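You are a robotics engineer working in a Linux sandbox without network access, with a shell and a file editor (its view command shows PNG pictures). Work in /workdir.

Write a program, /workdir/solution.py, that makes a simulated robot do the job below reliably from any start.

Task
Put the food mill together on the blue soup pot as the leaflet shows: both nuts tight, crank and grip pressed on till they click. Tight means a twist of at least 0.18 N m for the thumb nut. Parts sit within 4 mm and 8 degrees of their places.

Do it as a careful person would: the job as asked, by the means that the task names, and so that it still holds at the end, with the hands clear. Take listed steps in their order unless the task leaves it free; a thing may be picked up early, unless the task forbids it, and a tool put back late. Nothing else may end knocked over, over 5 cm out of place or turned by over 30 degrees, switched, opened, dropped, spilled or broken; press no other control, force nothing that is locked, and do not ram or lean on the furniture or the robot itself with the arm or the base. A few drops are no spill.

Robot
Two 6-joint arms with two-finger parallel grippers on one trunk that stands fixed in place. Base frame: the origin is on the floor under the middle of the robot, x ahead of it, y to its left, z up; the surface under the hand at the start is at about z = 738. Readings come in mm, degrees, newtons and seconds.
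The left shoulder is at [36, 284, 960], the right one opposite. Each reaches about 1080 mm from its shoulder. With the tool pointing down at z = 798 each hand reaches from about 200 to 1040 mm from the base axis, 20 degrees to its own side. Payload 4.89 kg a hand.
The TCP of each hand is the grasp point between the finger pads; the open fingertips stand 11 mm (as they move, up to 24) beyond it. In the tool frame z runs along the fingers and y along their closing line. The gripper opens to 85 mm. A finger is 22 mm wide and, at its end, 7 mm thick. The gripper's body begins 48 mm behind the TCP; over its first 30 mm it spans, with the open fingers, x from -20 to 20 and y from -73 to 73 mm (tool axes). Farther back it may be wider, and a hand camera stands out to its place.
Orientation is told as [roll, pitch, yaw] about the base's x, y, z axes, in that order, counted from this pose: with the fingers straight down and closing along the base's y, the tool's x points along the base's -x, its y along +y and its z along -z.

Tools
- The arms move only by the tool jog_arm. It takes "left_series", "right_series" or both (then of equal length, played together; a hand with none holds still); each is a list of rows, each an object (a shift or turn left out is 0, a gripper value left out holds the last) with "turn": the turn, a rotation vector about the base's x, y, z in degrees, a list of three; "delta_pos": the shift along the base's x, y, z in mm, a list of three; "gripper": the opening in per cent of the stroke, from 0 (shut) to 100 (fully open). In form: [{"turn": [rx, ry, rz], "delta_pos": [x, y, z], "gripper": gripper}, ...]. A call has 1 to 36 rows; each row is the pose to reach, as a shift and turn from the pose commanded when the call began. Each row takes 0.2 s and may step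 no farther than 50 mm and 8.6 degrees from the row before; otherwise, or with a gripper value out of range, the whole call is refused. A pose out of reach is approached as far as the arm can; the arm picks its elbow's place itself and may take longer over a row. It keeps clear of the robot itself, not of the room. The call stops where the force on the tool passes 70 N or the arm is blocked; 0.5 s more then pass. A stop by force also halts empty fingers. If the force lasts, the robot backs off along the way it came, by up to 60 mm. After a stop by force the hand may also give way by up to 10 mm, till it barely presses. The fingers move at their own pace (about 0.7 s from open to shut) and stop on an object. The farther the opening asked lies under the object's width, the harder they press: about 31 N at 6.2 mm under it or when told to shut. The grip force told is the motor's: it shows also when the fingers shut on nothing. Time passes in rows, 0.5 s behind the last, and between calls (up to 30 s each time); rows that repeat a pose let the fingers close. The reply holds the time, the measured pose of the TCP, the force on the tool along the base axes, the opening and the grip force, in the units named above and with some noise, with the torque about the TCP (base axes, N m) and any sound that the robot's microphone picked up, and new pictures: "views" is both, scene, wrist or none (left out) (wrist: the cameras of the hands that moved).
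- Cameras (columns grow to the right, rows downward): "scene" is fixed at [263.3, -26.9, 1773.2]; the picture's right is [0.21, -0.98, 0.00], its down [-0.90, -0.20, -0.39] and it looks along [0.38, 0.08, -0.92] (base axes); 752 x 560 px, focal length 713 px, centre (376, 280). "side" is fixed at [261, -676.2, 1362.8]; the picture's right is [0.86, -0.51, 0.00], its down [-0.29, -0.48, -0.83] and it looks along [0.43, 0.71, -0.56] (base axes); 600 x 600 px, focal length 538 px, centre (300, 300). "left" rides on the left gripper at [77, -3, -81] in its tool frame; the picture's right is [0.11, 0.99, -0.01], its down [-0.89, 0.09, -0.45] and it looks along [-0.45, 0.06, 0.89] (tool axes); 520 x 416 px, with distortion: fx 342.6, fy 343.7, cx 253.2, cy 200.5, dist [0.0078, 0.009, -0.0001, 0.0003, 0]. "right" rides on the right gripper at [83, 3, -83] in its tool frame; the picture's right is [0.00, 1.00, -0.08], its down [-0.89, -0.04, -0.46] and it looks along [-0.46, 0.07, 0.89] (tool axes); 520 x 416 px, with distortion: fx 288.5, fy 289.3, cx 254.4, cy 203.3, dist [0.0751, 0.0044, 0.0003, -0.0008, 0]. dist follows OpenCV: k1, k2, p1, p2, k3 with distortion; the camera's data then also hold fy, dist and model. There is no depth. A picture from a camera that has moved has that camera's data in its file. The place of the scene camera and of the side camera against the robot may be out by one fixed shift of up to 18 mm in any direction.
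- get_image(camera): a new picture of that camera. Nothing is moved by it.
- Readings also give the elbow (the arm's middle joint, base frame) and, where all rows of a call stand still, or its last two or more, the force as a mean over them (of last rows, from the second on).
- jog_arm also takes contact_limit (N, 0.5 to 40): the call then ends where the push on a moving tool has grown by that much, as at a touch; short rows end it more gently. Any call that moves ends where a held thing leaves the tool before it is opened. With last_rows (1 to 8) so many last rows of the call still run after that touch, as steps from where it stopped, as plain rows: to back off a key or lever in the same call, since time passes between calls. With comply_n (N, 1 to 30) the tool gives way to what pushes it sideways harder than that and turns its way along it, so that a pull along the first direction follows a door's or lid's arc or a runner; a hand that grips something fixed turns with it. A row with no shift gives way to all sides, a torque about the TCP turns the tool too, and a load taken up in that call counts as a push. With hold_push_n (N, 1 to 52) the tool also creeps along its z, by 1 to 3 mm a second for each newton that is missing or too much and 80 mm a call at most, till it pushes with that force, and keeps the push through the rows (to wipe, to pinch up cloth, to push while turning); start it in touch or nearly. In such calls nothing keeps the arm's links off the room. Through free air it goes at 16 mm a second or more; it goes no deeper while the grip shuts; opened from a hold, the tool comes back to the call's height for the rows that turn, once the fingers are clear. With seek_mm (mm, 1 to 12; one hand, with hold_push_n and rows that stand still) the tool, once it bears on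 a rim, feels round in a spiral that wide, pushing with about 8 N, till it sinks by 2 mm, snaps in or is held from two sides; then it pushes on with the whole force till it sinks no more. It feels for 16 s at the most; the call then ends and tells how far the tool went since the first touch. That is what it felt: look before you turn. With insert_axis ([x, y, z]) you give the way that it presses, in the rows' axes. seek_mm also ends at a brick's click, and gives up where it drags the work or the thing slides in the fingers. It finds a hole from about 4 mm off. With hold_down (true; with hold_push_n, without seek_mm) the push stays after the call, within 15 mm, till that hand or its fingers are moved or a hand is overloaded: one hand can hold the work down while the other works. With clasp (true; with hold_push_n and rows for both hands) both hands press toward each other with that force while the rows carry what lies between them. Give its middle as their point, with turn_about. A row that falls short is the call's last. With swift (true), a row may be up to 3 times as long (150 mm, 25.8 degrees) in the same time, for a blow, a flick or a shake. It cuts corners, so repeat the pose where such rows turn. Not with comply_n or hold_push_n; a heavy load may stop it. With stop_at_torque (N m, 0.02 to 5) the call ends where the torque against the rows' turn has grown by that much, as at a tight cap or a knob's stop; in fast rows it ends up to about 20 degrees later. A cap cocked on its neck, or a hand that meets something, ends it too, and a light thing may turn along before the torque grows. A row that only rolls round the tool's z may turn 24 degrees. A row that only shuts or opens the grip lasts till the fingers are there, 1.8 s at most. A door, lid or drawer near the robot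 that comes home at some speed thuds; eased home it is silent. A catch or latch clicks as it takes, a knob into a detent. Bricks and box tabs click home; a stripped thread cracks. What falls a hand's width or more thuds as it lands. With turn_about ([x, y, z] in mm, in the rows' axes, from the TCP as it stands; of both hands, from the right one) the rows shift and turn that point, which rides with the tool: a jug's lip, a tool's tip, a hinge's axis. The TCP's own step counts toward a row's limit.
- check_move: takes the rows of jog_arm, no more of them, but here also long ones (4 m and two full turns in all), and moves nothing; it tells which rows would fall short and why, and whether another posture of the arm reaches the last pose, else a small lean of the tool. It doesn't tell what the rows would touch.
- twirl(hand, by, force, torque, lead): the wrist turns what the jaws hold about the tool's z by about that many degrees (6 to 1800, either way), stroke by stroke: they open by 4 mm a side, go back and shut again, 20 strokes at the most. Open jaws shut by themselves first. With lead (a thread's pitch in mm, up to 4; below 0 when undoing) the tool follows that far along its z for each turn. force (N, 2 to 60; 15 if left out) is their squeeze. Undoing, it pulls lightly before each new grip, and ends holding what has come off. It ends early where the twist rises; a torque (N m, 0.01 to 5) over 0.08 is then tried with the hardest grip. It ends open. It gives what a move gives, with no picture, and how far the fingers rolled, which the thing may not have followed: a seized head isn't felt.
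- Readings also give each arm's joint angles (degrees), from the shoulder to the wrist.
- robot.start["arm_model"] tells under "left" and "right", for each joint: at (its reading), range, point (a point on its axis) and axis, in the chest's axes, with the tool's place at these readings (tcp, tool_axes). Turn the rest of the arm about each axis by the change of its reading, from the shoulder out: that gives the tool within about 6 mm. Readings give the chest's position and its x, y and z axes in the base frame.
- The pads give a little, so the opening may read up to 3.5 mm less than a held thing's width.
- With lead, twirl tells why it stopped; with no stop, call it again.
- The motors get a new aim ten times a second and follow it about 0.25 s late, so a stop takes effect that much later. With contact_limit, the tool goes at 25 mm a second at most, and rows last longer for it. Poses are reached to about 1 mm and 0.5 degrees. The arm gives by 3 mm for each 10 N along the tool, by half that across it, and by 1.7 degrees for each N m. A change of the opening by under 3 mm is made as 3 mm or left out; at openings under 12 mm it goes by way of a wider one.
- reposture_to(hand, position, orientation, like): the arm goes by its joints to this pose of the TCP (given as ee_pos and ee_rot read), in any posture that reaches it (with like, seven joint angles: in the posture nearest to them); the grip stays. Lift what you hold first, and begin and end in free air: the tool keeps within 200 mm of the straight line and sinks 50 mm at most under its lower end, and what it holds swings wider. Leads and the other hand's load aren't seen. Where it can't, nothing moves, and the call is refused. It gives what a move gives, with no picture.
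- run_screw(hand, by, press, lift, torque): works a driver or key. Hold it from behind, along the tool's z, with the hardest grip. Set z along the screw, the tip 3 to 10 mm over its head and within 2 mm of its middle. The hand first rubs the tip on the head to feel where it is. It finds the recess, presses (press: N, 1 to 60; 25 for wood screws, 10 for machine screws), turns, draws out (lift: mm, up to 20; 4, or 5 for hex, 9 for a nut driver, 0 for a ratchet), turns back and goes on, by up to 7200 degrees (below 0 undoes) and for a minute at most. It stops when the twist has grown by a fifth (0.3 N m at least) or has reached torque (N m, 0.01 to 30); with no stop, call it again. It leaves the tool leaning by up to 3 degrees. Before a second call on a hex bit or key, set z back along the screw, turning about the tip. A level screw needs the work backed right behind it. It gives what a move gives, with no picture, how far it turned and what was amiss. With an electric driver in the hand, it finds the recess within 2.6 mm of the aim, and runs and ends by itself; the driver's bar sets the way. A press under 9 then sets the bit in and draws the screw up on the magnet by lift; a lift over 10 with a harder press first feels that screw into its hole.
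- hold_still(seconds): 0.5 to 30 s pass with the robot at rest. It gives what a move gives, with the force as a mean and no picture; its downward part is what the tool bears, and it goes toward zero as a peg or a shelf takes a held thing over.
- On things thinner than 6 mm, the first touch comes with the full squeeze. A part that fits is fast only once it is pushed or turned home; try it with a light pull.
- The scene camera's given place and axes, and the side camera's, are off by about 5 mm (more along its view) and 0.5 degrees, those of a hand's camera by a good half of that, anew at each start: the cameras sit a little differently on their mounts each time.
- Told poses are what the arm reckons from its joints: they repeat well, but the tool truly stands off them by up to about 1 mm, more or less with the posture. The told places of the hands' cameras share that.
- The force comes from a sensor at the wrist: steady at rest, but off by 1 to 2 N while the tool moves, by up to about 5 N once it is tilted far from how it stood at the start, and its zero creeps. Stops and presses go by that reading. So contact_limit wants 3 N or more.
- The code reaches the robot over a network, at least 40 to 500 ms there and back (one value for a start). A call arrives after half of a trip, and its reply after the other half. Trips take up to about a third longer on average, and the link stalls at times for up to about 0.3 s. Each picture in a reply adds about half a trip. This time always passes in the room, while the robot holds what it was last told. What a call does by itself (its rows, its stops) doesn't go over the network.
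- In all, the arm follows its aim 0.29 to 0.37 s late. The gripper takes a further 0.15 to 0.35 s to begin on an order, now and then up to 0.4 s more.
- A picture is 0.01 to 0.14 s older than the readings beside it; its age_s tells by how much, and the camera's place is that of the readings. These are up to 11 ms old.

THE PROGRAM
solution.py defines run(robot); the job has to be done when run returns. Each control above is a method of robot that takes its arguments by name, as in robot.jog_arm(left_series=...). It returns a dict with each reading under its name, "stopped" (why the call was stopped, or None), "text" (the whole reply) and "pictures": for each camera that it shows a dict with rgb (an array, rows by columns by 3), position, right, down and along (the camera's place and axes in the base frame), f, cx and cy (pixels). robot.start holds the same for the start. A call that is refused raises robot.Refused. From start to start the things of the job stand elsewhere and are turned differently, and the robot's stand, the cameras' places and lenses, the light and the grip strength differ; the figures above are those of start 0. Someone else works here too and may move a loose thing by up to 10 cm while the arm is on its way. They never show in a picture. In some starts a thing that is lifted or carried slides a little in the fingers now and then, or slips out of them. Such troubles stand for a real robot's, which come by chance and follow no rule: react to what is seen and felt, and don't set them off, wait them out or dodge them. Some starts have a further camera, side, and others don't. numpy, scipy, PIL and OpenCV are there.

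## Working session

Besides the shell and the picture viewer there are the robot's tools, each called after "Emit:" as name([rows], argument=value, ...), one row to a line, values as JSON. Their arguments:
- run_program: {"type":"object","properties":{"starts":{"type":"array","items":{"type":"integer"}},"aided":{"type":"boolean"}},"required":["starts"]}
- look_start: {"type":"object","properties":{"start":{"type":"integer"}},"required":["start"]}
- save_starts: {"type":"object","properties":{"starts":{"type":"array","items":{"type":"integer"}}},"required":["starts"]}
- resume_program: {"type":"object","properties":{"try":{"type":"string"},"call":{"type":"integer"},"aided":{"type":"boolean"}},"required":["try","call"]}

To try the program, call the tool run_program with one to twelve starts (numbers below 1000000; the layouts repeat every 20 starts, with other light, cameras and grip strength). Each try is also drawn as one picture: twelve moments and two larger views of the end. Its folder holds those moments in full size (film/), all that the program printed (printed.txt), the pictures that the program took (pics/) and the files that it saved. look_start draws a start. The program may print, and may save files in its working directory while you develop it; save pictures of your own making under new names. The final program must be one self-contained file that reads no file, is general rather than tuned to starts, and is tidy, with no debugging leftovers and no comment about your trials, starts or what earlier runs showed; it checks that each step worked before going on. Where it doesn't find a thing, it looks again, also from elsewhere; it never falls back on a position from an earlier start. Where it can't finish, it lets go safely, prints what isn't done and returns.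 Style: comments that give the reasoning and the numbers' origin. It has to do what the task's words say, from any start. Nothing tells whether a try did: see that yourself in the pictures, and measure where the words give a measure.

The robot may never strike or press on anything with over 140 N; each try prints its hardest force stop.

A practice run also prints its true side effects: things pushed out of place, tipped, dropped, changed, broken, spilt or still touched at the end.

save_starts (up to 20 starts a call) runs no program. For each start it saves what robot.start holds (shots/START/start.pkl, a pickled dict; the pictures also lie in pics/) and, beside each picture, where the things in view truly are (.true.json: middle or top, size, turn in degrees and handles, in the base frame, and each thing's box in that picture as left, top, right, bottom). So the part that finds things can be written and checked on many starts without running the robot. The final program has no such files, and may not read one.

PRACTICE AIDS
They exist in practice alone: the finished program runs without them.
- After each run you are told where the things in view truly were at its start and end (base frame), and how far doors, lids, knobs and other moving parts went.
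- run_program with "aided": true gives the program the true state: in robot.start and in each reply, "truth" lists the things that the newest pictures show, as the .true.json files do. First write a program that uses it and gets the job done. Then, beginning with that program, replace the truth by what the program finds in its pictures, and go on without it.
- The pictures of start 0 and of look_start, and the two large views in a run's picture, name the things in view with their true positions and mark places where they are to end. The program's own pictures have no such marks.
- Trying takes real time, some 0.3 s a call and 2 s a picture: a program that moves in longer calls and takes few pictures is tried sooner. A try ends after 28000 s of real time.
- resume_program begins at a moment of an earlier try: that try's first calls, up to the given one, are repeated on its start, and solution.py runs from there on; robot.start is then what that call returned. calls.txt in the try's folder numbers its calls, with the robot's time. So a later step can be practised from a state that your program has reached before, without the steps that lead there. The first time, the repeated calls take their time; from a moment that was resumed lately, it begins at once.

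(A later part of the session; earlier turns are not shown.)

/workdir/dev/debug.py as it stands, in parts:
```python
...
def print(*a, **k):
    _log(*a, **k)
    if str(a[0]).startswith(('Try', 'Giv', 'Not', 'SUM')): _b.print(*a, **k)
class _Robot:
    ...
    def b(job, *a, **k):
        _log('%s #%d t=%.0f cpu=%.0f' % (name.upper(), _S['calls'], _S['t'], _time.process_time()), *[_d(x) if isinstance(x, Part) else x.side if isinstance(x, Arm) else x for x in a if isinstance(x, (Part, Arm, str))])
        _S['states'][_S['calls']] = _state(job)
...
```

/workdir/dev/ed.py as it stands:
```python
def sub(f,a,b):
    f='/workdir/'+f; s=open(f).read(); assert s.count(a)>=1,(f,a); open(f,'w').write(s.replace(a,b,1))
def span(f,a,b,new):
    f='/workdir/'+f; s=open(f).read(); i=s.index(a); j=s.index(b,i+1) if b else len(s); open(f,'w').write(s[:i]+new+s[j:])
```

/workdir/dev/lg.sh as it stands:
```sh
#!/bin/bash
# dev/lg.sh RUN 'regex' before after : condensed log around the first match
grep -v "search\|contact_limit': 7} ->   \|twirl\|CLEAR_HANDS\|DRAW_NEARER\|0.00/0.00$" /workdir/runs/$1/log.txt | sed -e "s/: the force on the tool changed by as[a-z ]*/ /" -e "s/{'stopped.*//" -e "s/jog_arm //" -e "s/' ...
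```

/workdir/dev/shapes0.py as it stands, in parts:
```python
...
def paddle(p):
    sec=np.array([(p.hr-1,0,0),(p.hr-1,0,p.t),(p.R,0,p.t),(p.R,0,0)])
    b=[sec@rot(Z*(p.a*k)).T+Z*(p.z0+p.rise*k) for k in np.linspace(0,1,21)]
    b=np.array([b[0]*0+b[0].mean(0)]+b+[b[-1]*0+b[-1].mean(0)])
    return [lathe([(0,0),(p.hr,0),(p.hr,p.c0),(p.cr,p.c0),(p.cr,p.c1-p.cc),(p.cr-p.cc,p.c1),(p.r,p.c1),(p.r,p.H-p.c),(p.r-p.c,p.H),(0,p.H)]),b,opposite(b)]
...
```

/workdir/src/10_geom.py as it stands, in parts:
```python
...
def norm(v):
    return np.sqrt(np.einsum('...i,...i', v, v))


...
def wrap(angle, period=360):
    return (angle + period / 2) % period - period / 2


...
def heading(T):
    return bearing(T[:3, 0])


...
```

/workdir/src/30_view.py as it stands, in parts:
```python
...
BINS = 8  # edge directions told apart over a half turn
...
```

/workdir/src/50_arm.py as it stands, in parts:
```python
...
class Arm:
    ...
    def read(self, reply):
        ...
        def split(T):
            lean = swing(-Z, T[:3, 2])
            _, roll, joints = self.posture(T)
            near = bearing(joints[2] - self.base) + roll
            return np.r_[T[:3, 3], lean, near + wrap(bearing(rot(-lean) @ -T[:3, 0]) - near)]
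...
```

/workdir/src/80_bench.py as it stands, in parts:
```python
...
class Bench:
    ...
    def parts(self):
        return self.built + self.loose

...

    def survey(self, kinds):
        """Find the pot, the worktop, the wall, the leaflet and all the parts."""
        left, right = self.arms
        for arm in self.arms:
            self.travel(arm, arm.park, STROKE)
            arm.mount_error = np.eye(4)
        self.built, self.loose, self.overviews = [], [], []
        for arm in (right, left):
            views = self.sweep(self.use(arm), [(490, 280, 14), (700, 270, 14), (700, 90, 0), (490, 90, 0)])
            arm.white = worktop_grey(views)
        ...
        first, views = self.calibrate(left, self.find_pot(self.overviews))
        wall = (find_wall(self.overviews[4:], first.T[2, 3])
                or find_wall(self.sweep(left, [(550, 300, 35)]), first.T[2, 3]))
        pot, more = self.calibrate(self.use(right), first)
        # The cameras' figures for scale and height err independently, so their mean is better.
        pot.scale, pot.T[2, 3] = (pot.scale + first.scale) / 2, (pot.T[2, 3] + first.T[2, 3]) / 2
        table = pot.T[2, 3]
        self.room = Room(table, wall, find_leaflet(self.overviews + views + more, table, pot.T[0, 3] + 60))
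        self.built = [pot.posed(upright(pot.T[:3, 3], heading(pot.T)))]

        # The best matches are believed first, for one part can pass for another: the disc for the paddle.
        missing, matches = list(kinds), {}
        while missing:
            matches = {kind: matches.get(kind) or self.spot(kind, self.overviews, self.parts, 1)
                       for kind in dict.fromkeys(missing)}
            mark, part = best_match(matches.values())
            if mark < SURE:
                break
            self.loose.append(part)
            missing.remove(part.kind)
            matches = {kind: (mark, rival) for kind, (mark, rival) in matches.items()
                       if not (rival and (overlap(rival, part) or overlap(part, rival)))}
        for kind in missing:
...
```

Emit:
run_program(starts=[172,173,174,175,176,177,178,179,180,181,182,183], aided=true)

```text
start 172: the program ran to its end; ended at 1534 s after 525 calls; force stops 0; side effects: none; picture: runs/028_start172/film.png
truly, at the start (base frame, mm): blue soup pot middle [727.0, 80.0, 774.0], turned -177.0 degrees; mill hopper middle [675.0, 340.0, 785.0], turned 108.0 degrees; sieve disc middle [728.0, -128.0, 757.0], turned 90.0 degrees; mill paddle middle [608.0, -120.0, 789.0], turned -131.0 degrees; mill spring middle [526.0, 292.0, 760.0], turned 112.0 degrees; bridge bar middle [648.0, -330.0, 751.0], turned 97.0 degrees; thumb nut middle [592.0, -344.0, 744.0], turned -171.0 degrees; thumb nut middle [538.0, -221.0, 754.0], turned 10.0 degrees; mill crank middle [782.0, -236.0, 759.0], turned 160.0 degrees; red crank grip middle [540.0, 357.0, 760.0], turned -108.0 degrees; beech board middle [669.0, 328.0, 742.0], turned -92.0 degrees; cherry board middle [648.0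, -196.0, 742.0], turned -91.0 degrees
truly, at the end (base frame, mm): blue soup pot middle [728.0, 80.0, 774.0], turned -176.0 degrees; mill hopper middle [726.0, 112.0, 820.0], turned -176.0 degrees; sieve disc middle [728.0, 81.0, 795.0], turned 107.0 degrees; mill paddle middle [729.0, 81.0, 830.0], turned -172.0 degrees; mill spring middle [729.0, 81.0, 827.0], turned 87.0 degrees; bridge bar middle [728.0, 81.0, 846.0], turned -176.0 degrees; thumb nut middle [819.0, 87.0, 858.0], turned -174.0 degrees; thumb nut middle [638.0, 75.0, 858.0], turned -132.0 degrees; mill crank middle [703.0, 78.0, 873.0], turned -173.0 degrees; red crank grip middle [674.0, 75.0, 889.0], turned 29.0 degrees
Trying again: the disc has been moved.
SUM done 9 calls 525 pics 135 cpu 124

start 173: the simulator could not run this start; take another

start 174: the program ran to its end; ended at 1654 s after 498 calls; force stops 0; side effects: none; picture: runs/028_start174/film.png
truly, at the start (base frame, mm): blue soup pot middle [734.0, 105.0, 774.0], turned -80.0 degrees; mill hopper middle [723.0, 402.0, 785.0], turned -160.0 degrees; sieve disc middle [609.0, -240.0, 758.0], turned -111.0 degrees; mill paddle middle [854.0, -286.0, 785.0], turned -55.0 degrees; mill spring middle [584.0, 463.0, 761.0], turned -35.0 degrees; bridge bar middle [719.0, -150.0, 753.0], turned 140.0 degrees; thumb nut middle [613.0, -93.0, 755.0], turned 4.0 degrees; thumb nut middle [765.0, -314.0, 745.0], turned -152.0 degrees; mill crank middle [781.0, -91.0, 760.0], turned -29.0 degrees; red crank grip middle [582.0, 324.0, 761.0], turned 58.0 degrees; cherry board middle [752.0, -140.0, 743.0], turned -90.0 degrees; beech board middle [715.0, 389.0, 743.0], turned -95.0 degrees
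truly, at the end (base frame, mm): blue soup pot middle [734.0, 105.0, 774.0], turned -80.0 degrees; mill hopper middle [764.0, 110.0, 819.0], turned 99.0 degrees; sieve disc middle [735.0, 105.0, 795.0], turned -85.0 degrees; mill paddle middle [735.0, 105.0, 829.0], turned -80.0 degrees; mill spring middle [735.0, 105.0, 825.0], turned -81.0 degrees; bridge bar middle [734.0, 106.0, 844.0], turned 99.0 degrees; thumb nut middle [719.0, 192.0, 856.0], turned -85.0 degrees; thumb nut middle [748.0, 18.0, 856.0], turned -107.0 degrees; mill crank middle [731.0, 131.0, 870.0], turned 99.0 degrees; red crank grip middle [727.0, 159.0, 886.0], turned 27.0 degrees
SUM done 9 calls 498 pics 127 cpu 120

start 175: the simulator could not run this start; take another

start 176: the program ran to its end; ended at 1814 s after 553 calls; force stops 0; side effects: none; picture: runs/028_start176/film.png
truly, at the start (base frame, mm): blue soup pot middle [707.0, -12.0, 770.0], turned -111.0 degrees; mill hopper middle [782.0, 342.0, 781.0], turned -108.0 degrees; sieve disc middle [777.0, -185.0, 755.0], turned 90.0 degrees; mill paddle middle [692.0, -418.0, 775.0], turned -1.0 degrees; mill spring middle [634.0, 379.0, 758.0], turned 28.0 degrees; bridge bar middle [791.0, -412.0, 746.0], turned 88.0 degrees; thumb nut middle [705.0, -171.0, 752.0], turned -164.0 degrees; thumb nut middle [576.0, -171.0, 752.0], turned 15.0 degrees; mill crank middle [603.0, -369.0, 757.0], turned 121.0 degrees; red crank grip middle [608.0, 269.0, 757.0], turned 86.0 degrees; beech board middle [752.0, 306.0, 740.0], turned -115.0 degrees; cherry board middle [711.0, -251.0, 740.0], turned -90.0 degrees; food mill leaflet middle [1005.0, -23.0, 858.0], turned -94.0 degrees
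truly, at the end (base frame, mm): blue soup pot middle [708.0, -8.0, 770.0], turned -108.0 degrees; mill hopper middle [678.0, 3.0, 814.0], turned -107.0 degrees; sieve disc middle [707.0, -5.0, 790.0], turned 111.0 degrees; mill paddle middle [707.0, -4.0, 823.0], turned 78.0 degrees; bridge bar middle [707.0, -5.0, 838.0], turned -107.0 degrees; thumb nut middle [681.0, -88.0, 850.0], turned 168.0 degrees; thumb nut middle [732.0, 77.0, 850.0], turned -63.0 degrees; mill crank middle [700.0, -28.0, 864.0], turned -106.0 degrees; red crank grip middle [693.0, -54.0, 880.0], turned 52.0 degrees
Trying again: the bar has slipped out of the fingers.
Trying again: the bar has slipped out of the fingers.
SUM done 9 calls 553 pics 144 cpu 142

start 177: the simulator could not run this start; take another

start 178: the simulator could not run this start; take another

start 179: the program ran to its end; ended at 1594 s after 538 calls; force stops 0; side effects: none; picture: runs/028_start179/film.png
truly, at the start (base frame, mm): blue soup pot middle [805.0, 43.0, 772.0], turned -4.0 degrees; mill hopper middle [789.0, 282.0, 783.0], turned -58.0 degrees; sieve disc middle [853.0, -133.0, 756.0], turned 116.0 degrees; mill paddle middle [884.0, -369.0, 782.0], turned -40.0 degrees; mill spring middle [601.0, 228.0, 759.0], turned -4.0 degrees; bridge bar middle [631.0, -264.0, 750.0], turned 127.0 degrees; thumb nut middle [877.0, -248.0, 753.0], turned -121.0 degrees; thumb nut middle [631.0, -366.0, 753.0], turned 144.0 degrees; mill crank middle [699.0, -151.0, 758.0], turned 160.0 degrees; red crank grip middle [610.0, 345.0, 758.0], turned -106.0 degrees; beech board middle [732.0, 298.0, 741.0], turned -76.0 degrees; cherry board middle [760.0, -228.0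, 741.0], turned -81.0 degrees
truly, at the end (base frame, mm): blue soup pot middle [778.0, 41.0, 772.0], turned -6.0 degrees; mill hopper middle [781.0, 72.0, 818.0], turned 174.0 degrees; sieve disc middle [779.0, 41.0, 793.0], turned 123.0 degrees; mill paddle middle [779.0, 42.0, 827.0], turned -6.0 degrees; mill spring middle [779.0, 42.0, 824.0], turned -33.0 degrees; bridge bar middle [778.0, 42.0, 843.0], turned 174.0 degrees; thumb nut middle [690.0, 51.0, 855.0], turned 107.0 degrees; thumb nut middle [866.0, 32.0, 855.0], turned 95.0 degrees; mill crank middle [753.0, 43.0, 869.0], turned 176.0 degrees; red crank grip middle [725.0, 45.0, 885.0], turned 59.0 degrees
SUM done 9 calls 538 pics 135 cpu 117

start 180: the simulator could not run this start; take another

start 181: the program ran to its end; ended at 1565 s after 574 calls; force stops 0; side effects: none; picture: runs/028_start181/film.png
truly, at the start (base frame, mm): blue soup pot middle [805.0, 35.0, 786.0], turned -153.0 degrees; mill hopper middle [863.0, 388.0, 796.0], turned 110.0 degrees; sieve disc middle [947.0, -153.0, 767.0], turned 151.0 degrees; mill paddle middle [1054.0, -338.0, 791.0], turned 44.0 degrees; mill spring middle [713.0, 381.0, 771.0], turned -103.0 degrees; bridge bar middle [835.0, -324.0, 762.0], turned 91.0 degrees; thumb nut middle [917.0, -385.0, 755.0], turned -150.0 degrees; thumb nut middle [757.0, -377.0, 755.0], turned 70.0 degrees; mill crank middle [797.0, -169.0, 769.0], turned -42.0 degrees; red crank grip middle [783.0, 229.0, 770.0], turned -23.0 degrees; beech board middle [857.0, 274.0, 752.0], turned -81.0 degrees
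truly, at the end (base frame, mm): blue soup pot middle [797.0, 31.0, 786.0], turned -155.0 degrees; mill hopper middle [811.0, 1.0, 833.0], turned 26.0 degrees; sieve disc middle [796.0, 31.0, 807.0], turned 150.0 degrees; mill paddle middle [796.0, 32.0, 843.0], turned 23.0 degrees; mill spring middle [797.0, 32.0, 840.0], turned -124.0 degrees; bridge bar middle [797.0, 32.0, 859.0], turned -154.0 degrees; thumb nut middle [713.0, -9.0, 872.0], turned 128.0 degrees; thumb nut middle [881.0, 71.0, 872.0], turned 15.0 degrees; mill crank middle [822.0, 43.0, 887.0], turned 24.0 degrees; red crank grip middle [849.0, 55.0, 904.0], turned 45.0 degrees
Trying again: the crank does not sit in its place.
SUM done 9 calls 574 pics 148 cpu 152

start 182: the simulator could not run this start; take another

start 183: the program ran to its end; ended at 1865 s after 595 calls; force stops 0; side effects: none; picture: runs/028_start183/film.png
truly, at the start (base frame, mm): blue soup pot middle [791.0, 25.0, 779.0], turned -106.0 degrees; mill hopper middle [837.0, 359.0, 789.0], turned 163.0 degrees; sieve disc middle [834.0, -174.0, 762.0], turned 15.0 degrees; mill paddle middle [896.0, -372.0, 789.0], turned -117.0 degrees; mill spring middle [652.0, 374.0, 765.0], turned 70.0 degrees; bridge bar middle [718.0, -241.0, 757.0], turned -80.0 degrees; thumb nut middle [657.0, -379.0, 750.0], turned 79.0 degrees; thumb nut middle [672.0, -337.0, 760.0], turned -153.0 degrees; mill crank middle [631.0, -187.0, 764.0], turned -60.0 degrees; red crank grip middle [630.0, 239.0, 765.0], turned -152.0 degrees; cherry board middle [748.0, -220.0, 748.0], turned -88.0 degrees; beech board middle [772.0, 303.0, 748.0], turned -102.0 degrees
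truly, at the end (base frame, mm): blue soup pot middle [790.0, 25.0, 779.0], turned -105.0 degrees; mill hopper middle [819.0, 16.0, 824.0], turned 76.0 degrees; sieve disc middle [790.0, 23.0, 799.0], turned 44.0 degrees; mill paddle middle [789.0, 23.0, 833.0], turned -107.0 degrees; mill spring middle [788.0, 24.0, 830.0], turned 47.0 degrees; bridge bar middle [790.0, 24.0, 848.0], turned -104.0 degrees; thumb nut middle [810.0, 108.0, 860.0], turned -138.0 degrees; thumb nut middle [769.0, -61.0, 860.0], turned -109.0 degrees; mill crank middle [796.0, 48.0, 874.0], turned 74.0 degrees; red crank grip middle [804.0, 74.0, 890.0], turned -171.0 degrees
Trying again: the fingers met something on their way to the bar.
Trying again: the nut has slipped out of the fingers.
Trying again: the nut has slipped out of the fingers.
SUM done 9 calls 595 pics 151 cpu 141
```

```bash
cd /workdir; ls -la runs | grep 028; for s in 173 175 177; do ls -la runs/028_start$s 2>/dev/null; done; df -h /workdir /tmp | cat; free -m; du -sh runs; cat /sys/fs/cgroup/memory.events 2>/dev/null; cat /sys/fs/cgroup/memory.max /sys/fs/cgroup/memory.peak 2>/dev/null
```

```text
drwxr-xr-x   4 agent agent 4096 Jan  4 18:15 028_start172
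drwxr-xr-x   4 agent agent 4096 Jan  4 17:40 028_start173
drwxr-xr-x   4 agent agent 4096 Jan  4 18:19 028_start174
drwxr-xr-x   4 agent agent 4096 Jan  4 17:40 028_start175
drwxr-xr-x   4 agent agent 4096 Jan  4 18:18 028_start176
drwxr-xr-x   4 agent agent 4096 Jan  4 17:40 028_start177
drwxr-xr-x   4 agent agent 4096 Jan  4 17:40 028_start178
drwxr-xr-x   4 agent agent 4096 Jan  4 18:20 028_start179
drwxr-xr-x   4 agent agent 4096 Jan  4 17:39 028_start180
drwxr-xr-x   4 agent agent 4096 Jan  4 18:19 028_start181
drwxr-xr-x   4 agent agent 4096 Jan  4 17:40 028_start182
drwxr-xr-x   4 agent agent 4096 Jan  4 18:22 028_start183
total 124
drwxr-xr-x   4 agent agent   4096 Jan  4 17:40 .
drwxr-xr-x 105 agent agent   4096 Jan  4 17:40 ..
drwxr-xr-x   2 agent agent   4096 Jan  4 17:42 .link
-rw-r--r--   1 agent agent    398 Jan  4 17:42 log.txt
drwxr-xr-x   2 agent agent   4096 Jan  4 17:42 pics
-rw-r--r--   1 agent agent      0 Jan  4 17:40 printed.txt
-rw-r--r--   1 agent agent 105920 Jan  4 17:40 solution.py
total 124
drwxr-xr-x   4 agent agent   4096 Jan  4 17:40 .
drwxr-xr-x 105 agent agent   4096 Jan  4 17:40 ..
drwxr-xr-x   2 agent agent   4096 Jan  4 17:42 .link
-rw-r--r--   1 agent agent    404 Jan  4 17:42 log.txt
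drwxr-xr-x   2 agent agent   4096 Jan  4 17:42 pics
-rw-r--r--   1 agent agent      0 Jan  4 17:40 printed.txt
-rw-r--r--   1 agent agent 105920 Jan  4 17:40 solution.py
total 124
drwxr-xr-x   4 agent agent   4096 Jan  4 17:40 .
drwxr-xr-x 105 agent agent   4096 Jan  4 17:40 ..
drwxr-xr-x   2 agent agent   4096 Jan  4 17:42 .link
-rw-r--r--   1 agent agent    771 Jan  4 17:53 log.txt
drwxr-xr-x   2 agent agent   4096 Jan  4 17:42 pics
-rw-r--r--   1 agent agent      0 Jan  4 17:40 printed.txt
-rw-r--r--   1 agent agent 105920 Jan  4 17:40 solution.py
Filesystem      Size  Used Avail Use% Mounted on
/dev/vda        252G  8.2G   73G  11% /
/dev/vda        252G  8.2G   73G  11% /
               total        used        free      shared  buff/cache   available
Mem:            3984         379        3449          13         388        3605
Swap:              0           0           0
5.8G	runs
```

```bash
cd /workdir && bash dev/lg.sh 028_start181 'Trying again' 22 40; grep -h "crank is.*off" runs/028*/log.txt; bash dev/lg.sh 028_start183 'Trying again' 10 14
```

```text
 inspect crank[ 775.7 -151.4 755.7] y-41.9 t0.1 0.71
 plan right cost 10 lean 0
TAKE #416 t=0 cpu=137 right crank[ 775.7 -151.4 755.7] y-41.9 t0.1
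 follow #419 crank True d [-0.2 0. 0.1] [-0. -0. -0.1] 0.85/0.65
 #420 {5} -> pos [775.4, -151.3, 782.3] F [-0.2, -0.5, 0.2] w 36.4 
 #422 {12} -> pos [775.5, -151.4, 807.3] F [-0.1, -0.4, -1.4] w 24.1 
 held #423 crank shift [-1.8 0.1 -0.1] turn [-0.3 -0.1 0. ] sup 0.62/0.34
INSERT #423 t=0 cpu=138 right
 held #425 crank shift [ 0. -0. -0.] turn [-0. -0.1 0. ] sup 0.59/0.34
 held #427 crank shift [ 0. 0. -1.3] turn [ 0. -1. -0.] sup 0.64/0.34
 refit #427 hopper [796.2 33. ] 16.3 d [-0.1 -1.5] -0.3 0.54/0.81
 follow #427 paddle True d [-1.8 -2.1 0. ] [0. 0. 6.7] 0.67/0.59 0.56/0.70
 held #431 crank shift [-0. -0. 1.] turn [-0. 0.6 0. ] sup 0.67/0.34
 refit #431 hopper [795.5 31.3] 16.9 d [-0.7 -1.8] 0.5 0.70/0.50
 follow #431 paddle True d [-1.6 -0.7 0. ] [0. 0. 0.] 0.48/0.56
 #433 {4} -> stopped in row 6 (right hand) [792.3, 27.7, 912.4] F [0.2, -0.5, 0.6] w 24.1 
 #434 {'hold_push_n': 6, 'seek_mm': 3, 'insert_axis': [0, 0, -1]} -> stopped in row 4 (right hand): it sank and bears again, or is held fro pos [793.7
 #436 {10} -> pos [794.1, 30.3, 921.5] F [-0.1, -0.5, -1.1] w 32.3 
CONFIRM #438 t=1275 cpu=139 right crank[795. 31.7 874.5] y17.0 t0.3
 refit #442 hopper [795.5 31.1] 16.7 d [ 0. -0.2] -0.1 0.80/1.17
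 confirm 0.54/2.00 crank[795.7 31.4 873.4] y17.8 t0.6
 built False crank[795. 31.7 874.5] y17.0 t0.3
Trying again: the crank does not sit in its place.
LOOK_AT_MILL #442 t=0 cpu=139
 refit #445 hopper [794.9 30.9] 16.7 d [-0.6 -0.2] -0.0 0.81/0.64
PLACE #445 t=0 cpu=140 crank
CONFIRM #445 t=0 cpu=140 left crank[795. 31.7 874.5] y17.0 t0.3
 refit #449 hopper [794.7 31.5] 16.1 d [-0.1 0.6] -0.5 0.73/1.19
 confirm 0.47/2.00 crank[794.6 31.4 874.3] y16.8 t0.7
 built False crank[795. 31.7 874.5] y17.0 t0.3
LOCATE #449 t=0 cpu=140 crank[795. 31.7 874.5] y17.0 t0.3
 refit #451 hopper [794.3 30.4] 16.5 d [-0.4 -1.1] 0.4 0.85/0.66
 inspect crank[794.8 31.9 873.7] y26.7 t0.0 0.76
 plan left cost 3 lean 0
TAKE #455 t=0 cpu=142 left crank[794.8 31.9 873.7] y26.7 t0.0
 follow #457 crank True d [-0.3 0.3 0.5] [0. 0. 0.1] 0.78/0.91
 #458 {5} -> pos [794.4, 32.3, 900.0] F [0.1, -1.0, 0.1] w 36.0 
 #460 {12} -> pos [794.4, 31.9, 925.8] F [0.1, -1.0, -1.0] w 23.5 
 held #461 crank shift [-0.4 0.2 -0. ] turn [ 0.3 -0.1 -0.6] sup 0.81/0.42
INSERT #461 t=0 cpu=142 left
 held #463 crank shift [-0. 0. 0.1] turn [-0. 0.2 -0.1] sup 0.81/0.42
 held #465 crank shift [-0. -0.1 -0. ] turn [-0. -0.1 0.1] sup 0.85/0.42
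 refit #465 hopper [794.8 32.6] 16.8 d [0.4 2.1] 0.3 0.69/0.82
 follow #465 paddle True d [2.2 1.7 0. ] [0. 0. 3.2] 0.65/0.66 0.69/0.60
 held #469 crank shift [0. 0. 0.] turn [-0. 0. -0.1] sup 0.80/0.42
 refit #469 hopper [794.6 31.6] 16.7 d [-0.2 -0.9] -0.2 0.80/0.48
 follow #469 paddle True d [0. 0. 0.] [0. 0. 0.] 0.57/0.45
 #471 {4} -> stopped in row 13 (left hand) [794.3, 31.1, 900.4] F [0.3, -0.4, 1.1] w 23.5 
 #473 {10} -> pos [793.9, 31.3, 920.4] F [0.0, -1.1, -0.2] w 31.6 
CONFIRM #475 t=1347 cpu=143 left crank[795. 31.1 874.3] y16.9 t0.2
 refit #479 hopper [794.6 31.9] 16.8 d [0. 0.2] 0.1 0.81/1.21
 confirm 0.83/2.00 crank[794.9 32.3 874. ] y16.5 t0.5
 built True crank[794.9 32.3 872.1] y16.5 t0.0
PRESS_HOME #479 t=0 cpu=144 crank[794.9 32.3 872.1] y16.5 t0.0
 refit #481 hopper [794.4 31.7] 16.8 d [-0.2 -0.2] -0.0 0.79/0.61
 #485 {4} -> stopped in row 7 (left hand) [794.8, 32.5, 917.9] F [-0.5, -1.3, 0.9] w 0.0 
 #493 {} -> snap pos [795.1, 32.3, 916.5] F [-3.4, 1.3, 26.4] w 0.0 
 #496 {10} -> pos [794.8, 31.1, 955.5] F [0.1, -1.3, -0.5] w 16.0 
The crank is on.
PLACE #498 t=1388 cpu=144 grip
LOCATE #498 t=1388 cpu=144 grip[795. 243.2 767.2] y-144.2 t82.0
 refit #500 hopper [795. 29.8] 16.5 d [ 0.6 -1.8] -0.3 0.79/0.18
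 inspect grip[796.4 242.8 766. ] y-72.3 t82.0 0.88
The crank is 2.5 degrees off the bar.
The crank is 3.0 degrees off the bar.
The crank is 0.8 degrees off the bar.
The crank is 1.5 degrees off the bar.
The crank is 1.9 degrees off the bar.
The crank is 2.1 degrees off the bar.
 built True spring[790.8 23.8 815.8] y-150.6 t0.0
The spring is on.
PLACE #182 t=0 cpu=96 bar
LOCATE #182 t=0 cpu=96 bar[ 719. -242.1 752.2] y99.6 t0.2
 refit #185 hopper [790.2 24.8] 52.1 d [-1. 1.3] -22.0 0.69/0.07
 inspect bar[ 718.8 -242.1 751.7] y99.4 t0.1 0.86
 plan right cost 11 lean 0
TAKE #191 t=0 cpu=97 right bar[ 718.8 -242.1 751.7] y99.4 t0.1
 follow #194 bar True d [-0.2 -0.1 0.2] [-0. 0. 0.1] 0.84/0.97
 #195 {5} -> stopped in row 15 (right hand) [718.8, -241.8, 784.3] F [-0.2, 0.4, 0.8] w 35.9 
Trying again: the fingers met something on their way to the bar.
 #197 {10} -> pos [719.0, -242.0, 804.4] F [-0.9, 0.4, -0.8] w 44.0 
LOOK_AT_MILL #199 t=463 cpu=97
 refit #202 hopper [791.3 23.4] 74.2 d [ 0.1 -0.1] 0.1 0.80/0.88
PLACE #202 t=0 cpu=97 bar
LOCATE #202 t=0 cpu=97 bar[ 718.6 -242.2 751.9] y99.5 t0.1
 refit #205 hopper [790.9 24.3] 52.2 d [-0.4 0.8] -22.0 0.70/0.06
 follow #205 bar False d [0. 0. 0.] [0. 0. 0.] 0.06/1.00
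 inspect bar[ 720.6 -188.8 752.5] y99.6 t0.1 0.86
 plan right cost 4 lean 0
TAKE #211 t=0 cpu=99 right bar[ 720.6 -188.8 752.5] y99.6 t0.1
 follow #214 bar True d [-0.3 0.2 -0.4] [-0. 0. -0.] 0.93/0.95
 #215 {5} -> pos [720.5, -188.6, 777.1] F [-0.4, -0.4, 0.2] w 36.6 
 #217 {12} -> pos [720.3, -188.6, 801.7] F [-0.6, 0.2, -0.9] w 24.4 
 held #218 bar shift [-0.2 0.2 -0. ] turn [-0. 0.3 -0. ] sup 0.96/0.59
```

```bash
cd /workdir && cat src/30_view.py && sed -n 1,30p src/10_geom.py
```

```text
# --------------------------------------------------------------------------
# Pictures
# --------------------------------------------------------------------------

BINS = 8  # edge directions told apart over a half turn


def ramp(value, zero, one):
    return np.clip((value - zero) / (one - zero), 0, 1)


class View:
    """A picture without distortion, with the camera's pose; `usable` is 0 on the fingers."""

    def __init__(self, rgb, usable, K, told, arm):
        self.rgb, self.usable, self.K, self.told, self.arm = rgb, usable, K, told, arm

    @property
    def T(self):
        return self.told @ self.arm.mount_error

    @property
    def eye(self):
        return self.T[:3, 3]

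    def without(self, hulls):
        """The view less what the convex sets of points cover, with a margin."""
        usable = self.usable.copy()
        for hull in np.int32(self.project(hulls).round()):
            cv2.fillConvexPoly(usable, cv2.convexHull(hull), 0)
        return View(self.rgb, cv2.erode(usable, np.ones((7, 7)), borderValue=0), self.K, self.told, self.arm)

    def project(self, points):
        q = (points - self.eye) @ (self.T[:3, :3] @ self.K.T)
        return q[..., :2] / np.maximum(q[..., 2:], 1)

    def rays(self, pixels):
        return np.insert(np.array(pixels, float), 2, 1, -1) @ (self.T[:3, :3] @ np.linalg.inv(self.K)).T

    def on_level(self, pixels, z):
        rays = self.rays(pixels)
        return self.eye + rays * (z - self.eye[2]) / np.minimum(rays[..., 2:], -0.05)

    def cells(self, points, shifts=np.zeros(3)):
        """Rows and columns of the points under each shift; those out of view land on the unusable border."""
        M = self.T[:3, :3] @ self.K.T
        points, shifts = np.float32((points - self.eye) @ M), np.float32(shifts @ M)
        u, v, depth = (points[..., k] + shifts[..., k, None] for k in range(3))
        depth = np.maximum(depth, 1)
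        return tuple(np.clip(a / depth + 0.5, 0, size - 1).astype(int)
                     for a, size in zip((v, u), self.usable.shape))

    def sees(self, points):
        return self.usable[self.cells(points)] > 0

    @cached_property
    def slopes(self):
        """Colour gradients; the root evens out grain and contrast between light and shade."""
        image = cv2.GaussianBlur(np.sqrt(np.float32(self.rgb) + 4), (0, 0), 0.7)
        return cv2.Sobel(image, -1, 1, 0) / 8, cv2.Sobel(image, -1, 0, 1) / 8

    @cached_property
    def grain(self):
        """Most of a picture is plain, so its lower gradients are the camera's noise."""
        size = np.hypot(*(norm(s) for s in self.slopes))[self.usable > 0]
        return max(np.percentile(size, 40), 0.035) if size.size else 1.0

    @cached_property
    def edge_distance(self):
        """For each direction, the distance in pixels to the nearest edge that runs that way."""
        gx, gy = self.slopes
        found = cv2.Canny(*(np.int16(g * 100 / self.grain) for g in (gx, gy)), 180, 330, L2gradient=True)
        found = (found > 0) & (self.usable > 0)
        normal = np.arctan2(2 * (gx * gy).sum(2), (gx * gx - gy * gy).sum(2)) / (2 * np.pi) * BINS
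        maps = np.array([cv2.distanceTransform(np.uint8(~(found & (abs(wrap(normal - k, BINS)) < 1.1))),
                                               cv2.DIST_L2, 3) for k in range(BINS)])
        return np.minimum(maps, 50).astype(np.float16)

    @cached_property
    def tints(self):
        """How well each pixel fits each colour, 0 to 1. Log ratios to the worktop's grey
        take out the camera's cast: red over blue is under 0.2 on steel and over 0.35 on wood."""
        r, g, b = np.log((cv2.blur(np.float32(self.rgb), (3, 3)) + 4) / self.arm.white).transpose(2, 0, 1)
        grey = ramp(r - b, 0.4, 0.22)
        busy = cv2.blur(np.hypot(*(norm(s) for s in self.slopes)), (5, 5)) / self.grain
        tints = {'grey': grey,
                 'black': grey * ramp(g, -0.3, -0.7),
                 'plain': grey * ramp(busy, 6, 3),
                 'speckled': ramp(r - b, 0.45, 0.27) * ramp(busy, 1.8, 4),
                 'red': ramp(r - g, 0.48, 0.75),
                 'brass': ramp(g - b, 0.35, 0.6) * ramp(r - g, 0.7, 0.5)}
        return {name: tint.astype(np.float16) for name, tint in tints.items()}

    def across(self, points, tangents):
        """Where model edges fall in the picture, and their normals there."""
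        u = self.project(points)
        return u, unit(self.project(points + 0.1 * tangents) - u) @ [[0, 1], [-1, 0]]

    def directions(self, points, tangents):
        normals = self.across(points, tangents)[1]
        return np.round(np.arctan2(normals[..., 1], normals[..., 0]) / np.pi * BINS).astype(int) % BINS

    def match(self, points, tangents, reach, ripple=0.0):
        """Look up to `reach` pixels to each side of the model edges for a picture edge.

        Gives the pixels that each edge moves per mm of its point, the way to the
        edge found, and a weight that is 0 where there is none. An edge that
        has a `ripple` of so many mm is evened out over that length.
        """
        u, n = self.across(points, tangents)
        gains = np.stack([((self.project(points + 0.01 * a) - u) * n).sum(1) / 0.01 for a in (X, Y, Z)], 1)
        steps = np.arange(-reach - 0.5, reach + 0.6, 0.5)
        middles = [self.project(points + k / 5 * ripple * tangents) for k in range(-2, 3)] if ripple else [u]
        probes = [np.float32(middle[:, None] + steps[:, None] * n[:, None]) for middle in middles]
        gx, gy = (np.mean([cv2.remap(s, p, None, cv2.INTER_CUBIC) for p in probes], 0) for s in self.slopes)
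        nx, ny = n[:, None, :1], n[:, None, 1:]
        size, askew = norm(gx * nx + gy * ny), norm(gx * ny - gy * nx)[:, 1:-1]
        before, here, after = size[:, :-2], size[:, 1:-1], size[:, 2:]
        peak = (here >= before) & (here > after) & (here > 2.2 * self.grain) & (askew < 0.6 * here)
        merit = peak * np.sqrt(here) * np.exp(-1.5 * (steps[1:-1] / reach) ** 2)
        best = np.arange(len(u)), merit.argmax(1)
        summit = 0.25 * (before - after) / np.minimum(before - 2 * here + after, -1e-6)
        weights = peak[best] * np.minimum(here[best] / (8 * self.grain), 1)
        return gains, peak[best] * (steps[1:-1][best[1]] + summit[best]), weights


def worktop_grey(views):
    """The worktop's colour in one camera: it fills most of what is less warm than the wood."""
    pixels = np.concatenate([v.rgb[v.usable > 0][::20] for v in views]) + 4.0
    warmth = pixels[:, 0] / pixels[:, 2]
    return np.median(pixels[warmth <= np.median(warmth)], axis=0)
import itertools
from collections import namedtuple
from contextlib import suppress
from functools import cached_property

import cv2
import numpy as np
from scipy.spatial import cKDTree
from scipy.spatial.transform import Rotation

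X, Y, Z = np.eye(3)
NO_POINTS = np.zeros((0, 3))


# --------------------------------------------------------------------------
# Poses are 4 x 4 matrices; lengths are in mm, angles in degrees.
# --------------------------------------------------------------------------

def rot(vector):
    return cv2.Rodrigues(np.radians(np.array(vector, float)))[0]


def rotvec(matrix):
    return Rotation.from_matrix(matrix).as_rotvec(degrees=True)


def pose(position=(0, 0, 0), axes=np.eye(3)):
    T = np.eye(4)
    T[:3, :3], T[:3, 3] = axes, position
    return T
```

```bash
cd /workdir && grep -n "slopes\|edge_distance\|\.tints\|\.grain" src/*.py dev/debug.py | grep -v "^src/30" | cut -c1-190; sed -n '/^def print_in_space/,/^def find_leaflet/p' src/60_room.py
```

```text
src/40_parts.py:106:        along, athwart = (np.maximum(1 - np.float32(view.edge_distance[(w % BINS, *cells)]) ** 2 / pixels ** 2, 0)
src/40_parts.py:117:        return ramp((view.tints[self.tint][cells] * shown).sum(1) / (shown.sum(1) + 0.1), -0.15, 0.7)
src/40_parts.py:177:            hits = np.maximum(1 - np.float32(view.edge_distance[(ways, *cells)]) ** 2 / 7, 0)
src/40_parts.py:214:        coloured = cv2.blur(np.float32(view.tints[part.tint]) * view.usable, (11, 11))
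src/40_parts.py:215:        near_edge = view.edge_distance[(slice(None), *cells)].min(0) * norm(spots - view.eye) < 16 * view.K[0, 0]
src/40_parts.py:293:    return np.concatenate([[0]] + [v.tints['speckled'][v.cells(points)][v.sees(points)] for v in views]).mean() > 0.8
src/60_room.py:19:            plain = np.prod([view.usable[c] * (view.tints['grey'][c] > 0.1) for c in sides], axis=0)
src/60_room.py:77:        votes += shown * (0.4 - view.tints['grey'][view.cells(points)])
src/70_plan.py:25:    """Pinches of the pot's or the hopper's wall, 19 mm deep; the hopper's slopes by 17.5 degrees."""
dev/debug.py:64:_wrap(None, 'pierced', None, lambda r, pre, d, views: _log('    pierced', r, '%.2f' % np.concatenate([[0]] + [v.tints['speckled'][v.cells(q)][v.sees(q)] for q in [d.at(lathe(
def print_in_space(views):
    """Points of print and other fine pattern, each found in two views and placed where their rays cross."""
    sift = cv2.SIFT_create()
    seen = [(v, *sift.detectAndCompute(v.rgb[..., 1].copy(), v.usable)) for v in views]
    seen = sorted((s for s in seen if len(s[1]) > 1), key=lambda s: -len(s[1]))[:10]
    points = []
    for (a, spots_a, looks_a), (b, spots_b, looks_b) in itertools.combinations(seen, 2):
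        for m, rival in cv2.BFMatcher().knnMatch(looks_a, looks_b, k=2):
            if m.distance < 0.8 * rival.distance:
                u, v = unit(a.rays(spots_a[m.queryIdx].pt)), unit(b.rays(spots_b[m.trainIdx].pt))
                s, t = np.linalg.lstsq(np.c_[u, -v], b.eye - a.eye, rcond=None)[0]
                if angle_between(u, v) > 8 and s > 100 and norm(a.eye + s * u - b.eye - t * v) < 2.5:
                    points.append(a.eye + s * u)
    return np.reshape(points, (-1, 3))


def find_leaflet(views, table, beyond):
```

```bash
cd /workdir && cat > /tmp/e.py <<'EOF'
exec(open('/workdir/dev/ed.py').read())
span('src/30_view.py','''        """Colour gradients; the root''','''        found = (found > 0)''','''        """Colour gradients, in whole numbers to save memory; the root evens out light and shade."""
        image = cv2.GaussianBlur(125 * np.sqrt(np.float32(self.rgb) + 4), (0, 0), 0.7)
        return np.int16(np.round([cv2.Sobel(image, -1, 1, 0), cv2.Sobel(image, -1, 0, 1)]))

    def steepness(self):
        return np.hypot(*norm(np.float32(self.slopes)))

    @cached_property
    def grain(self):
        """Most of a picture is plain, so its lower gradients are the camera's noise."""
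        size = self.steepness()[self.usable > 0]
        return max(np.percentile(size, 40) if size.size else 0, 35.0)

    @cached_property
    def edge_distance(self):
        """For each direction, the distance to the nearest edge that runs that way, in tenths of a pixel."""
        gx, gy = np.float32(self.slopes)
        found = cv2.Canny(*(np.int16(g * 100 / self.grain) for g in (gx, gy)), 180, 330, L2gradient=True)
''')
sub('src/30_view.py','''        maps = np.array([cv2.distanceTransform(np.uint8(~(found & (abs(wrap(normal - k, BINS)) < 1.1))),
                                               cv2.DIST_L2, 3) for k in range(BINS)])
        return np.minimum(maps, 50).astype(np.float16)
''','''        maps = (cv2.distanceTransform(np.uint8(~(found & (abs(wrap(normal - k, BINS)) < 1.1))), cv2.DIST_L2, 3)
                for k in range(BINS))
        return np.array([cv2.convertScaleAbs(m, alpha=10) for m in maps])

    def on_edge(self, directions, cells, slack):
        """1 where an edge of that direction runs through the cell, falling to 0 at `slack` pixels from it."""
        return np.maximum(1 - (self.edge_distance[(directions % BINS, *cells)] / np.float32(10 * slack)) ** 2, 0)
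''')
sub('src/30_view.py','''cv2.blur(np.hypot(*(norm(s) for s in self.slopes)), (5, 5))''','''cv2.blur(self.steepness(), (5, 5))''')
sub('src/40_parts.py','''        along, athwart = (np.maximum(1 - np.float32(view.edge_distance[(w % BINS, *cells)]) ** 2 / pixels ** 2, 0)
                          for w in (ways, ways + BINS // 2))
''','''        along, athwart = view.on_edge(ways, cells, pixels), view.on_edge(ways + BINS // 2, cells, pixels)
''')
sub('src/40_parts.py','''            hits = np.maximum(1 - np.float32(view.edge_distance[(ways, *cells)]) ** 2 / 7, 0)
            scores[k] += ((hits - 0.3) * view.usable[cells]) @ mesh.lengths[index]  # 0.3 come by chance''','''            hits = view.on_edge(ways, cells, 2.6) - 0.3  # so many come by chance
            scores[k] += (hits * view.usable[cells]) @ mesh.lengths[index]''')
sub('src/40_parts.py','''        near_edge = view.edge_distance[(slice(None), *cells)].min(0) * norm(spots - view.eye) < 16 * view.K[0, 0]
''','''        near_edge = view.on_edge(np.arange(BINS)[:, None], cells, 16 * view.K[0, 0] / norm(spots - view.eye)).any(0)
''')
sub('src/30_view.py','in tenths of a pixel','in fifths of a pixel'); sub('src/30_view.py','alpha=10','alpha=5'); sub('src/30_view.py','np.float32(10 * slack)','np.float32(5 * slack)')
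sub('src/80_bench.py','''    def survey(self, kinds):
        """Find the pot, the worktop, the wall, the leaflet and all the parts."""''','''    def survey_room(self):
        """Find the pot, the worktop, the wall and the leaflet."""''')
sub('src/80_bench.py','''heading(pot.T)))]

        # The best matches are believed first, for one part can pass for another: the disc for the paddle.
        missing, matches = list(kinds), {}
''','''heading(pot.T)))]

    def survey(self, kinds):
        """Find everything. The best matches are believed first, for the disc can pass for the paddle."""
        self.survey_room()
        missing, matches = list(kinds), {}
''')
EOF
python3 /tmp/e.py; python3 build.py dev/debug.py; python3 dev/t_survey.py 028_start172 -v; python3 dev/t_survey.py 028_start172 -p | cut -c1-120 | tail -34
```

```text
2103 lines
import 94/92 MB 0.545733449
   find_pot  10.5 s 188/198 MB
   calibrate  0.9 s 215/214 MB
   find_wall  0.3 s 215/214 MB
   find_wall  0.1 s 220/227 MB
   calibrate  0.8 s 244/242 MB
   find_leaflet  1.8 s 244/280 MB
   spot hopper 9.5 s 250/280 MB
   spot disc 1.7 s 251/280 MB
   spot paddle 2.3 s 251/280 MB
   spot spring 1.3 s 251/280 MB
   spot bar 3.8 s 253/280 MB
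   spot nut 0.8 s 253/280 MB
   spot crank 7.0 s 254/280 MB
   spot grip 0.9 s 249/280 MB
   spot nut 0.9 s 256/280 MB
   spot hopper 5.4 s 250/280 MB
028_start172 48 s 250/280 MB 9 off ['grip 7', 'hopper 62']
   List reduced from 343 to 28 due to restriction <28>

   ncalls  tottime  percall  cumtime  percall filename:lineno(function)
        1    0.007    0.007   43.250   43.250 <string>:1539(survey)
       12    0.004    0.000   39.578    3.298 <string>:711(search)
       10    0.006    0.001   32.973    3.297 <string>:1396(spot)
    43312    2.198    0.000   24.930    0.001 <string>:489(likeness)
      104    0.466    0.004   22.399    0.215 <string>:592(scan)
        1    0.000    0.000   10.254   10.254 <string>:1518(survey_room)
       30    0.002    0.000    8.669    0.289 <string>:648(measure)
    86688    5.101    0.000    8.481    0.000 <string>:334(on_edge)
       30    0.020    0.001    8.456    0.282 <string>:620(settle)
      150    0.131    0.001    8.118    0.054 <string>:626(best_of)
      118    0.170    0.001    7.828    0.066 <string>:509(fit)
     7116    0.292    0.000    7.130    0.001 <string>:193(outline)
     7920    4.501    0.001    6.833    0.001 <string>:183(hides)
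47404/41236    0.016    0.000    6.753    0.000 {built-in method builtins.max}
        1    0.000    0.000    6.738    6.738 <string>:1490(find_pot)
       10    0.000    0.000    6.738    0.674 <string>:588(best_match)
        3    0.001    0.000    6.738    2.246 <string>:1493(<genexpr>)
     4686    0.200    0.000    6.540    0.001 <string>:470(edges)
    43676    1.393    0.000    5.847    0.000 <string>:502(colour)
    92881    1.382    0.000    4.830    0.000 <string>:296(cells)
    86988    0.783    0.000    4.300    0.000 <string>:207(sketch)
       68    0.104    0.002    3.377    0.050 <string>:323(edge_distance)
   335700    2.450    0.000    2.450    0.000 {method 'reduce' of 'numpy.ufunc' objects}
      612    0.070    0.000    2.341    0.004 <string>:330(<genexpr>)
        1    0.009    0.009    2.255    2.255 <string>:1000(find_leaflet)
        1    0.054    0.054    2.222    2.222 <string>:984(print_in_space)


028_start172 55 s 255/280 MB 9 off ['grip 7', 'hopper 62']
```

```bash
cd /workdir && export OMP_NUM_THREADS=1 OPENBLAS_NUM_THREADS=1; (python3 dev/t_survey.py 028_start174 028_start176 028_start179 028_start181 028_start183 026_start160 026_start161 026_start162 026_start163 > /tmp/a.txt &  python3 dev/t_survey.py 026_start164 026_start165 026_start166 026_start167 026_start168 026_start169 026_start170 026_start171 > /tmp/b.txt; wait); cat /tmp/a.txt /tmp/b.txt
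```

```text
028_start174 32 s 242/275 MB 9 off []
028_start176 27 s 280/297 MB 9 off []
028_start179 24 s 296/318 MB 9 off []
028_start181 49 s 298/335 MB 9 off ['nut 5']
028_start183 28 s 339/361 MB 9 off []
026_start160 28 s 359/374 MB 9 off []
needs other views
026_start161 57 s 346/387 MB 9 off ['nut 2', 'paddle 2']
026_start162 30 s 357/387 MB 9 off ['spring 9']
026_start163 28 s 354/387 MB 9 off []
026_start164 30 s 240/272 MB 9 off []
026_start165 29 s 274/297 MB 9 off []
026_start166 30 s 300/319 MB 9 off []
026_start167 29 s 324/333 MB 9 off ['nut 2']
026_start168 26 s 340/348 MB 9 off []
026_start169 30 s 351/372 MB 9 off []
026_start170 31 s 361/383 MB 9 off []
026_start171 24 s 373/398 MB 9 off ['hopper 65']
```

```bash
cd /workdir && for r in runs/02[1-8]*/; do a=$(grep -m1 "search hopper" $r/log.txt | sed 's/.* y//; s/ t.*//'); b=$(grep -m1 "inspect hopper" $r/log.txt | sed 's/.* y//'); [ -n "$b" ] && python3 -c "
a=float('${a:-0}'); b='$b'.split(); d=(a-float(b[0])+180)%360-180
if abs(d)>5: print('$r',a,b)"; done; cat dev/lib.py | cut -c1-260; grep -n "hopper" src/20_shapes.py | head; sed -n '/def sketch/,/^$/p' src/20_shapes.py
```

```text
runs/021_start114/ -69.0 ['-159.9', 't0.3', '0.79']
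runs/026_start171/ 41.9 ['-138.0', 't0.2', '0.81']
import glob,pickle,sys,time,os
for _f in sorted(glob.glob('/workdir/src/*.py')): exec(compile(open(_f).read(),_f,'exec'))
np.set_printoptions(precision=2,suppress=True,linewidth=180)
CEN=dict(pot=(0,0,38),hopper=(0,-31,39),disc=(0,0,10.5),paddle=(0,0,43),spring=(0,0,13.5),bar=(0,0,5),nut=(0,0,7.5),crank=(27,0,12.5),grip=(0,0,20))
SETS={int(p.split('start')[1].split('/')[0]):p for p in sorted(glob.glob('/workdir/runs/009_*/log.pkl')+glob.glob('/workdir/runs/010_*/log.pkl'))}
class Fake:
    def __init__(s,start): s.start=start
def load(n):
    d=pickle.load(open(SETS[n],'rb')); r=Fake(d['start']); arms={s:Arm(r,s) for s in('left','right')}; views=[]
    for e in d['log']:
        A=arms[e['side']]; A.T=e['tool']; A.width=e['width']; v=A.view_of(e['pic']); v.tag=e['tag']; v.truth=e['truth']; views.append(v)
    return d,arms,views
def kind(t): return t['name'].split()[-1]
def scale_of(truth): return [t for t in truth if kind(t)=='bar'][0]['size'][0]/212
def true_part(t,s):
    k=kind(t); R=rot(Z*t['yaw']); return Part(k,pose(np.array(t['centre'])-R@np.array(CEN[k])*s,R),s)
def draw(view,parts,zoom=2,crop=None,others=()):
    im=cv2.resize(view.rgb,None,fx=zoom,fy=zoom,interpolation=cv2.INTER_CUBIC)
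    for p in parts:
        pts,tg,L,sh=p.edges(view,[o for o in list(parts)+list(others) if o is not p])
        if not len(pts): continue
        w=view.match(pts,tg,2)[2]
        for u,k in zip(view.project(pts),w):
            x,y=np.int32(((u+.5)*zoom-.5).round()); im[max(y,0):y+1+(zoom>2),max(x,0):x+1+(zoom>2)]=(0,255,0) if k>0 else (255,0,255)
    if crop:
        c=(view.project(parts[0].centre)+.5)*zoom; im=cv2.getRectSubPix(im,(crop,crop),(float(round(c[0]))+.5,float(round(c[1]))+.5))
    return im[::-1,::-1]
def sheet(ims,cols,path='/tmp/m.png',labels=None):
    h=max(i.shape[0] for i in ims); w=max(i.shape[1] for i in ims); W=np.zeros((h*((len(ims)+cols-1)//cols),w*cols,3),np.uint8)
    for k,i in enumerate(ims):
        W[k//cols*h:k//cols*h+i.shape[0],k%cols*w:k%cols*w+i.shape[1]]=i
        if labels: cv2.putText(W,str(labels[k]),(k%cols*w+3,k//cols*h+13),0,.45,(255,255,0),1)
    cv2.imwrite(path,W[...,::-1])
def calibrated(n):
    d,arms,views=load(n); s=scale_of(d['truth']); t=[t for t in d['truth'] if kind(t)=='pot'][0]
    for A in arms.values():
        A.white=worktop_grey([v for v in views if v.arm is A and v.tag=='survey'])
        p=fit(true_part(t,s),[v for v in views if v.arm is A and v.tag=='calib'],10,(.1,.1,10),calibrate=A,reaches=(8,6,4,3,2,2))
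    return d,arms,views,p
138:    'hopper': Mesh(lathe([(40, 0), (52.4, 0), (52.4, 9), (69.3, 22), (69.3, 30.6), (81.4, 30.6),
    def sketch(self, eye):
        """A few outline marks, their tangents and skin points; shared by eyes within some 5 degrees."""
        cell = 1.3 ** round(np.log(0.14 * norm(eye - self.centre)) / np.log(1.3))
        key = tuple(((eye - self.centre) / cell).round() * cell + self.centre)
        if key not in self.sketches:
            eye = np.array(key)
            index = self.outline(eye)
            seen = self.lengths[index] * norm(np.cross(self.tangents[index], unit(eye - self.centre)))
            index = index[spread(seen, 8 * int(5 + self.radius / 10))]
            self.sketches[key] = self.marks[index], self.tangents[index], self.skin(eye)
        return self.sketches[key]
```

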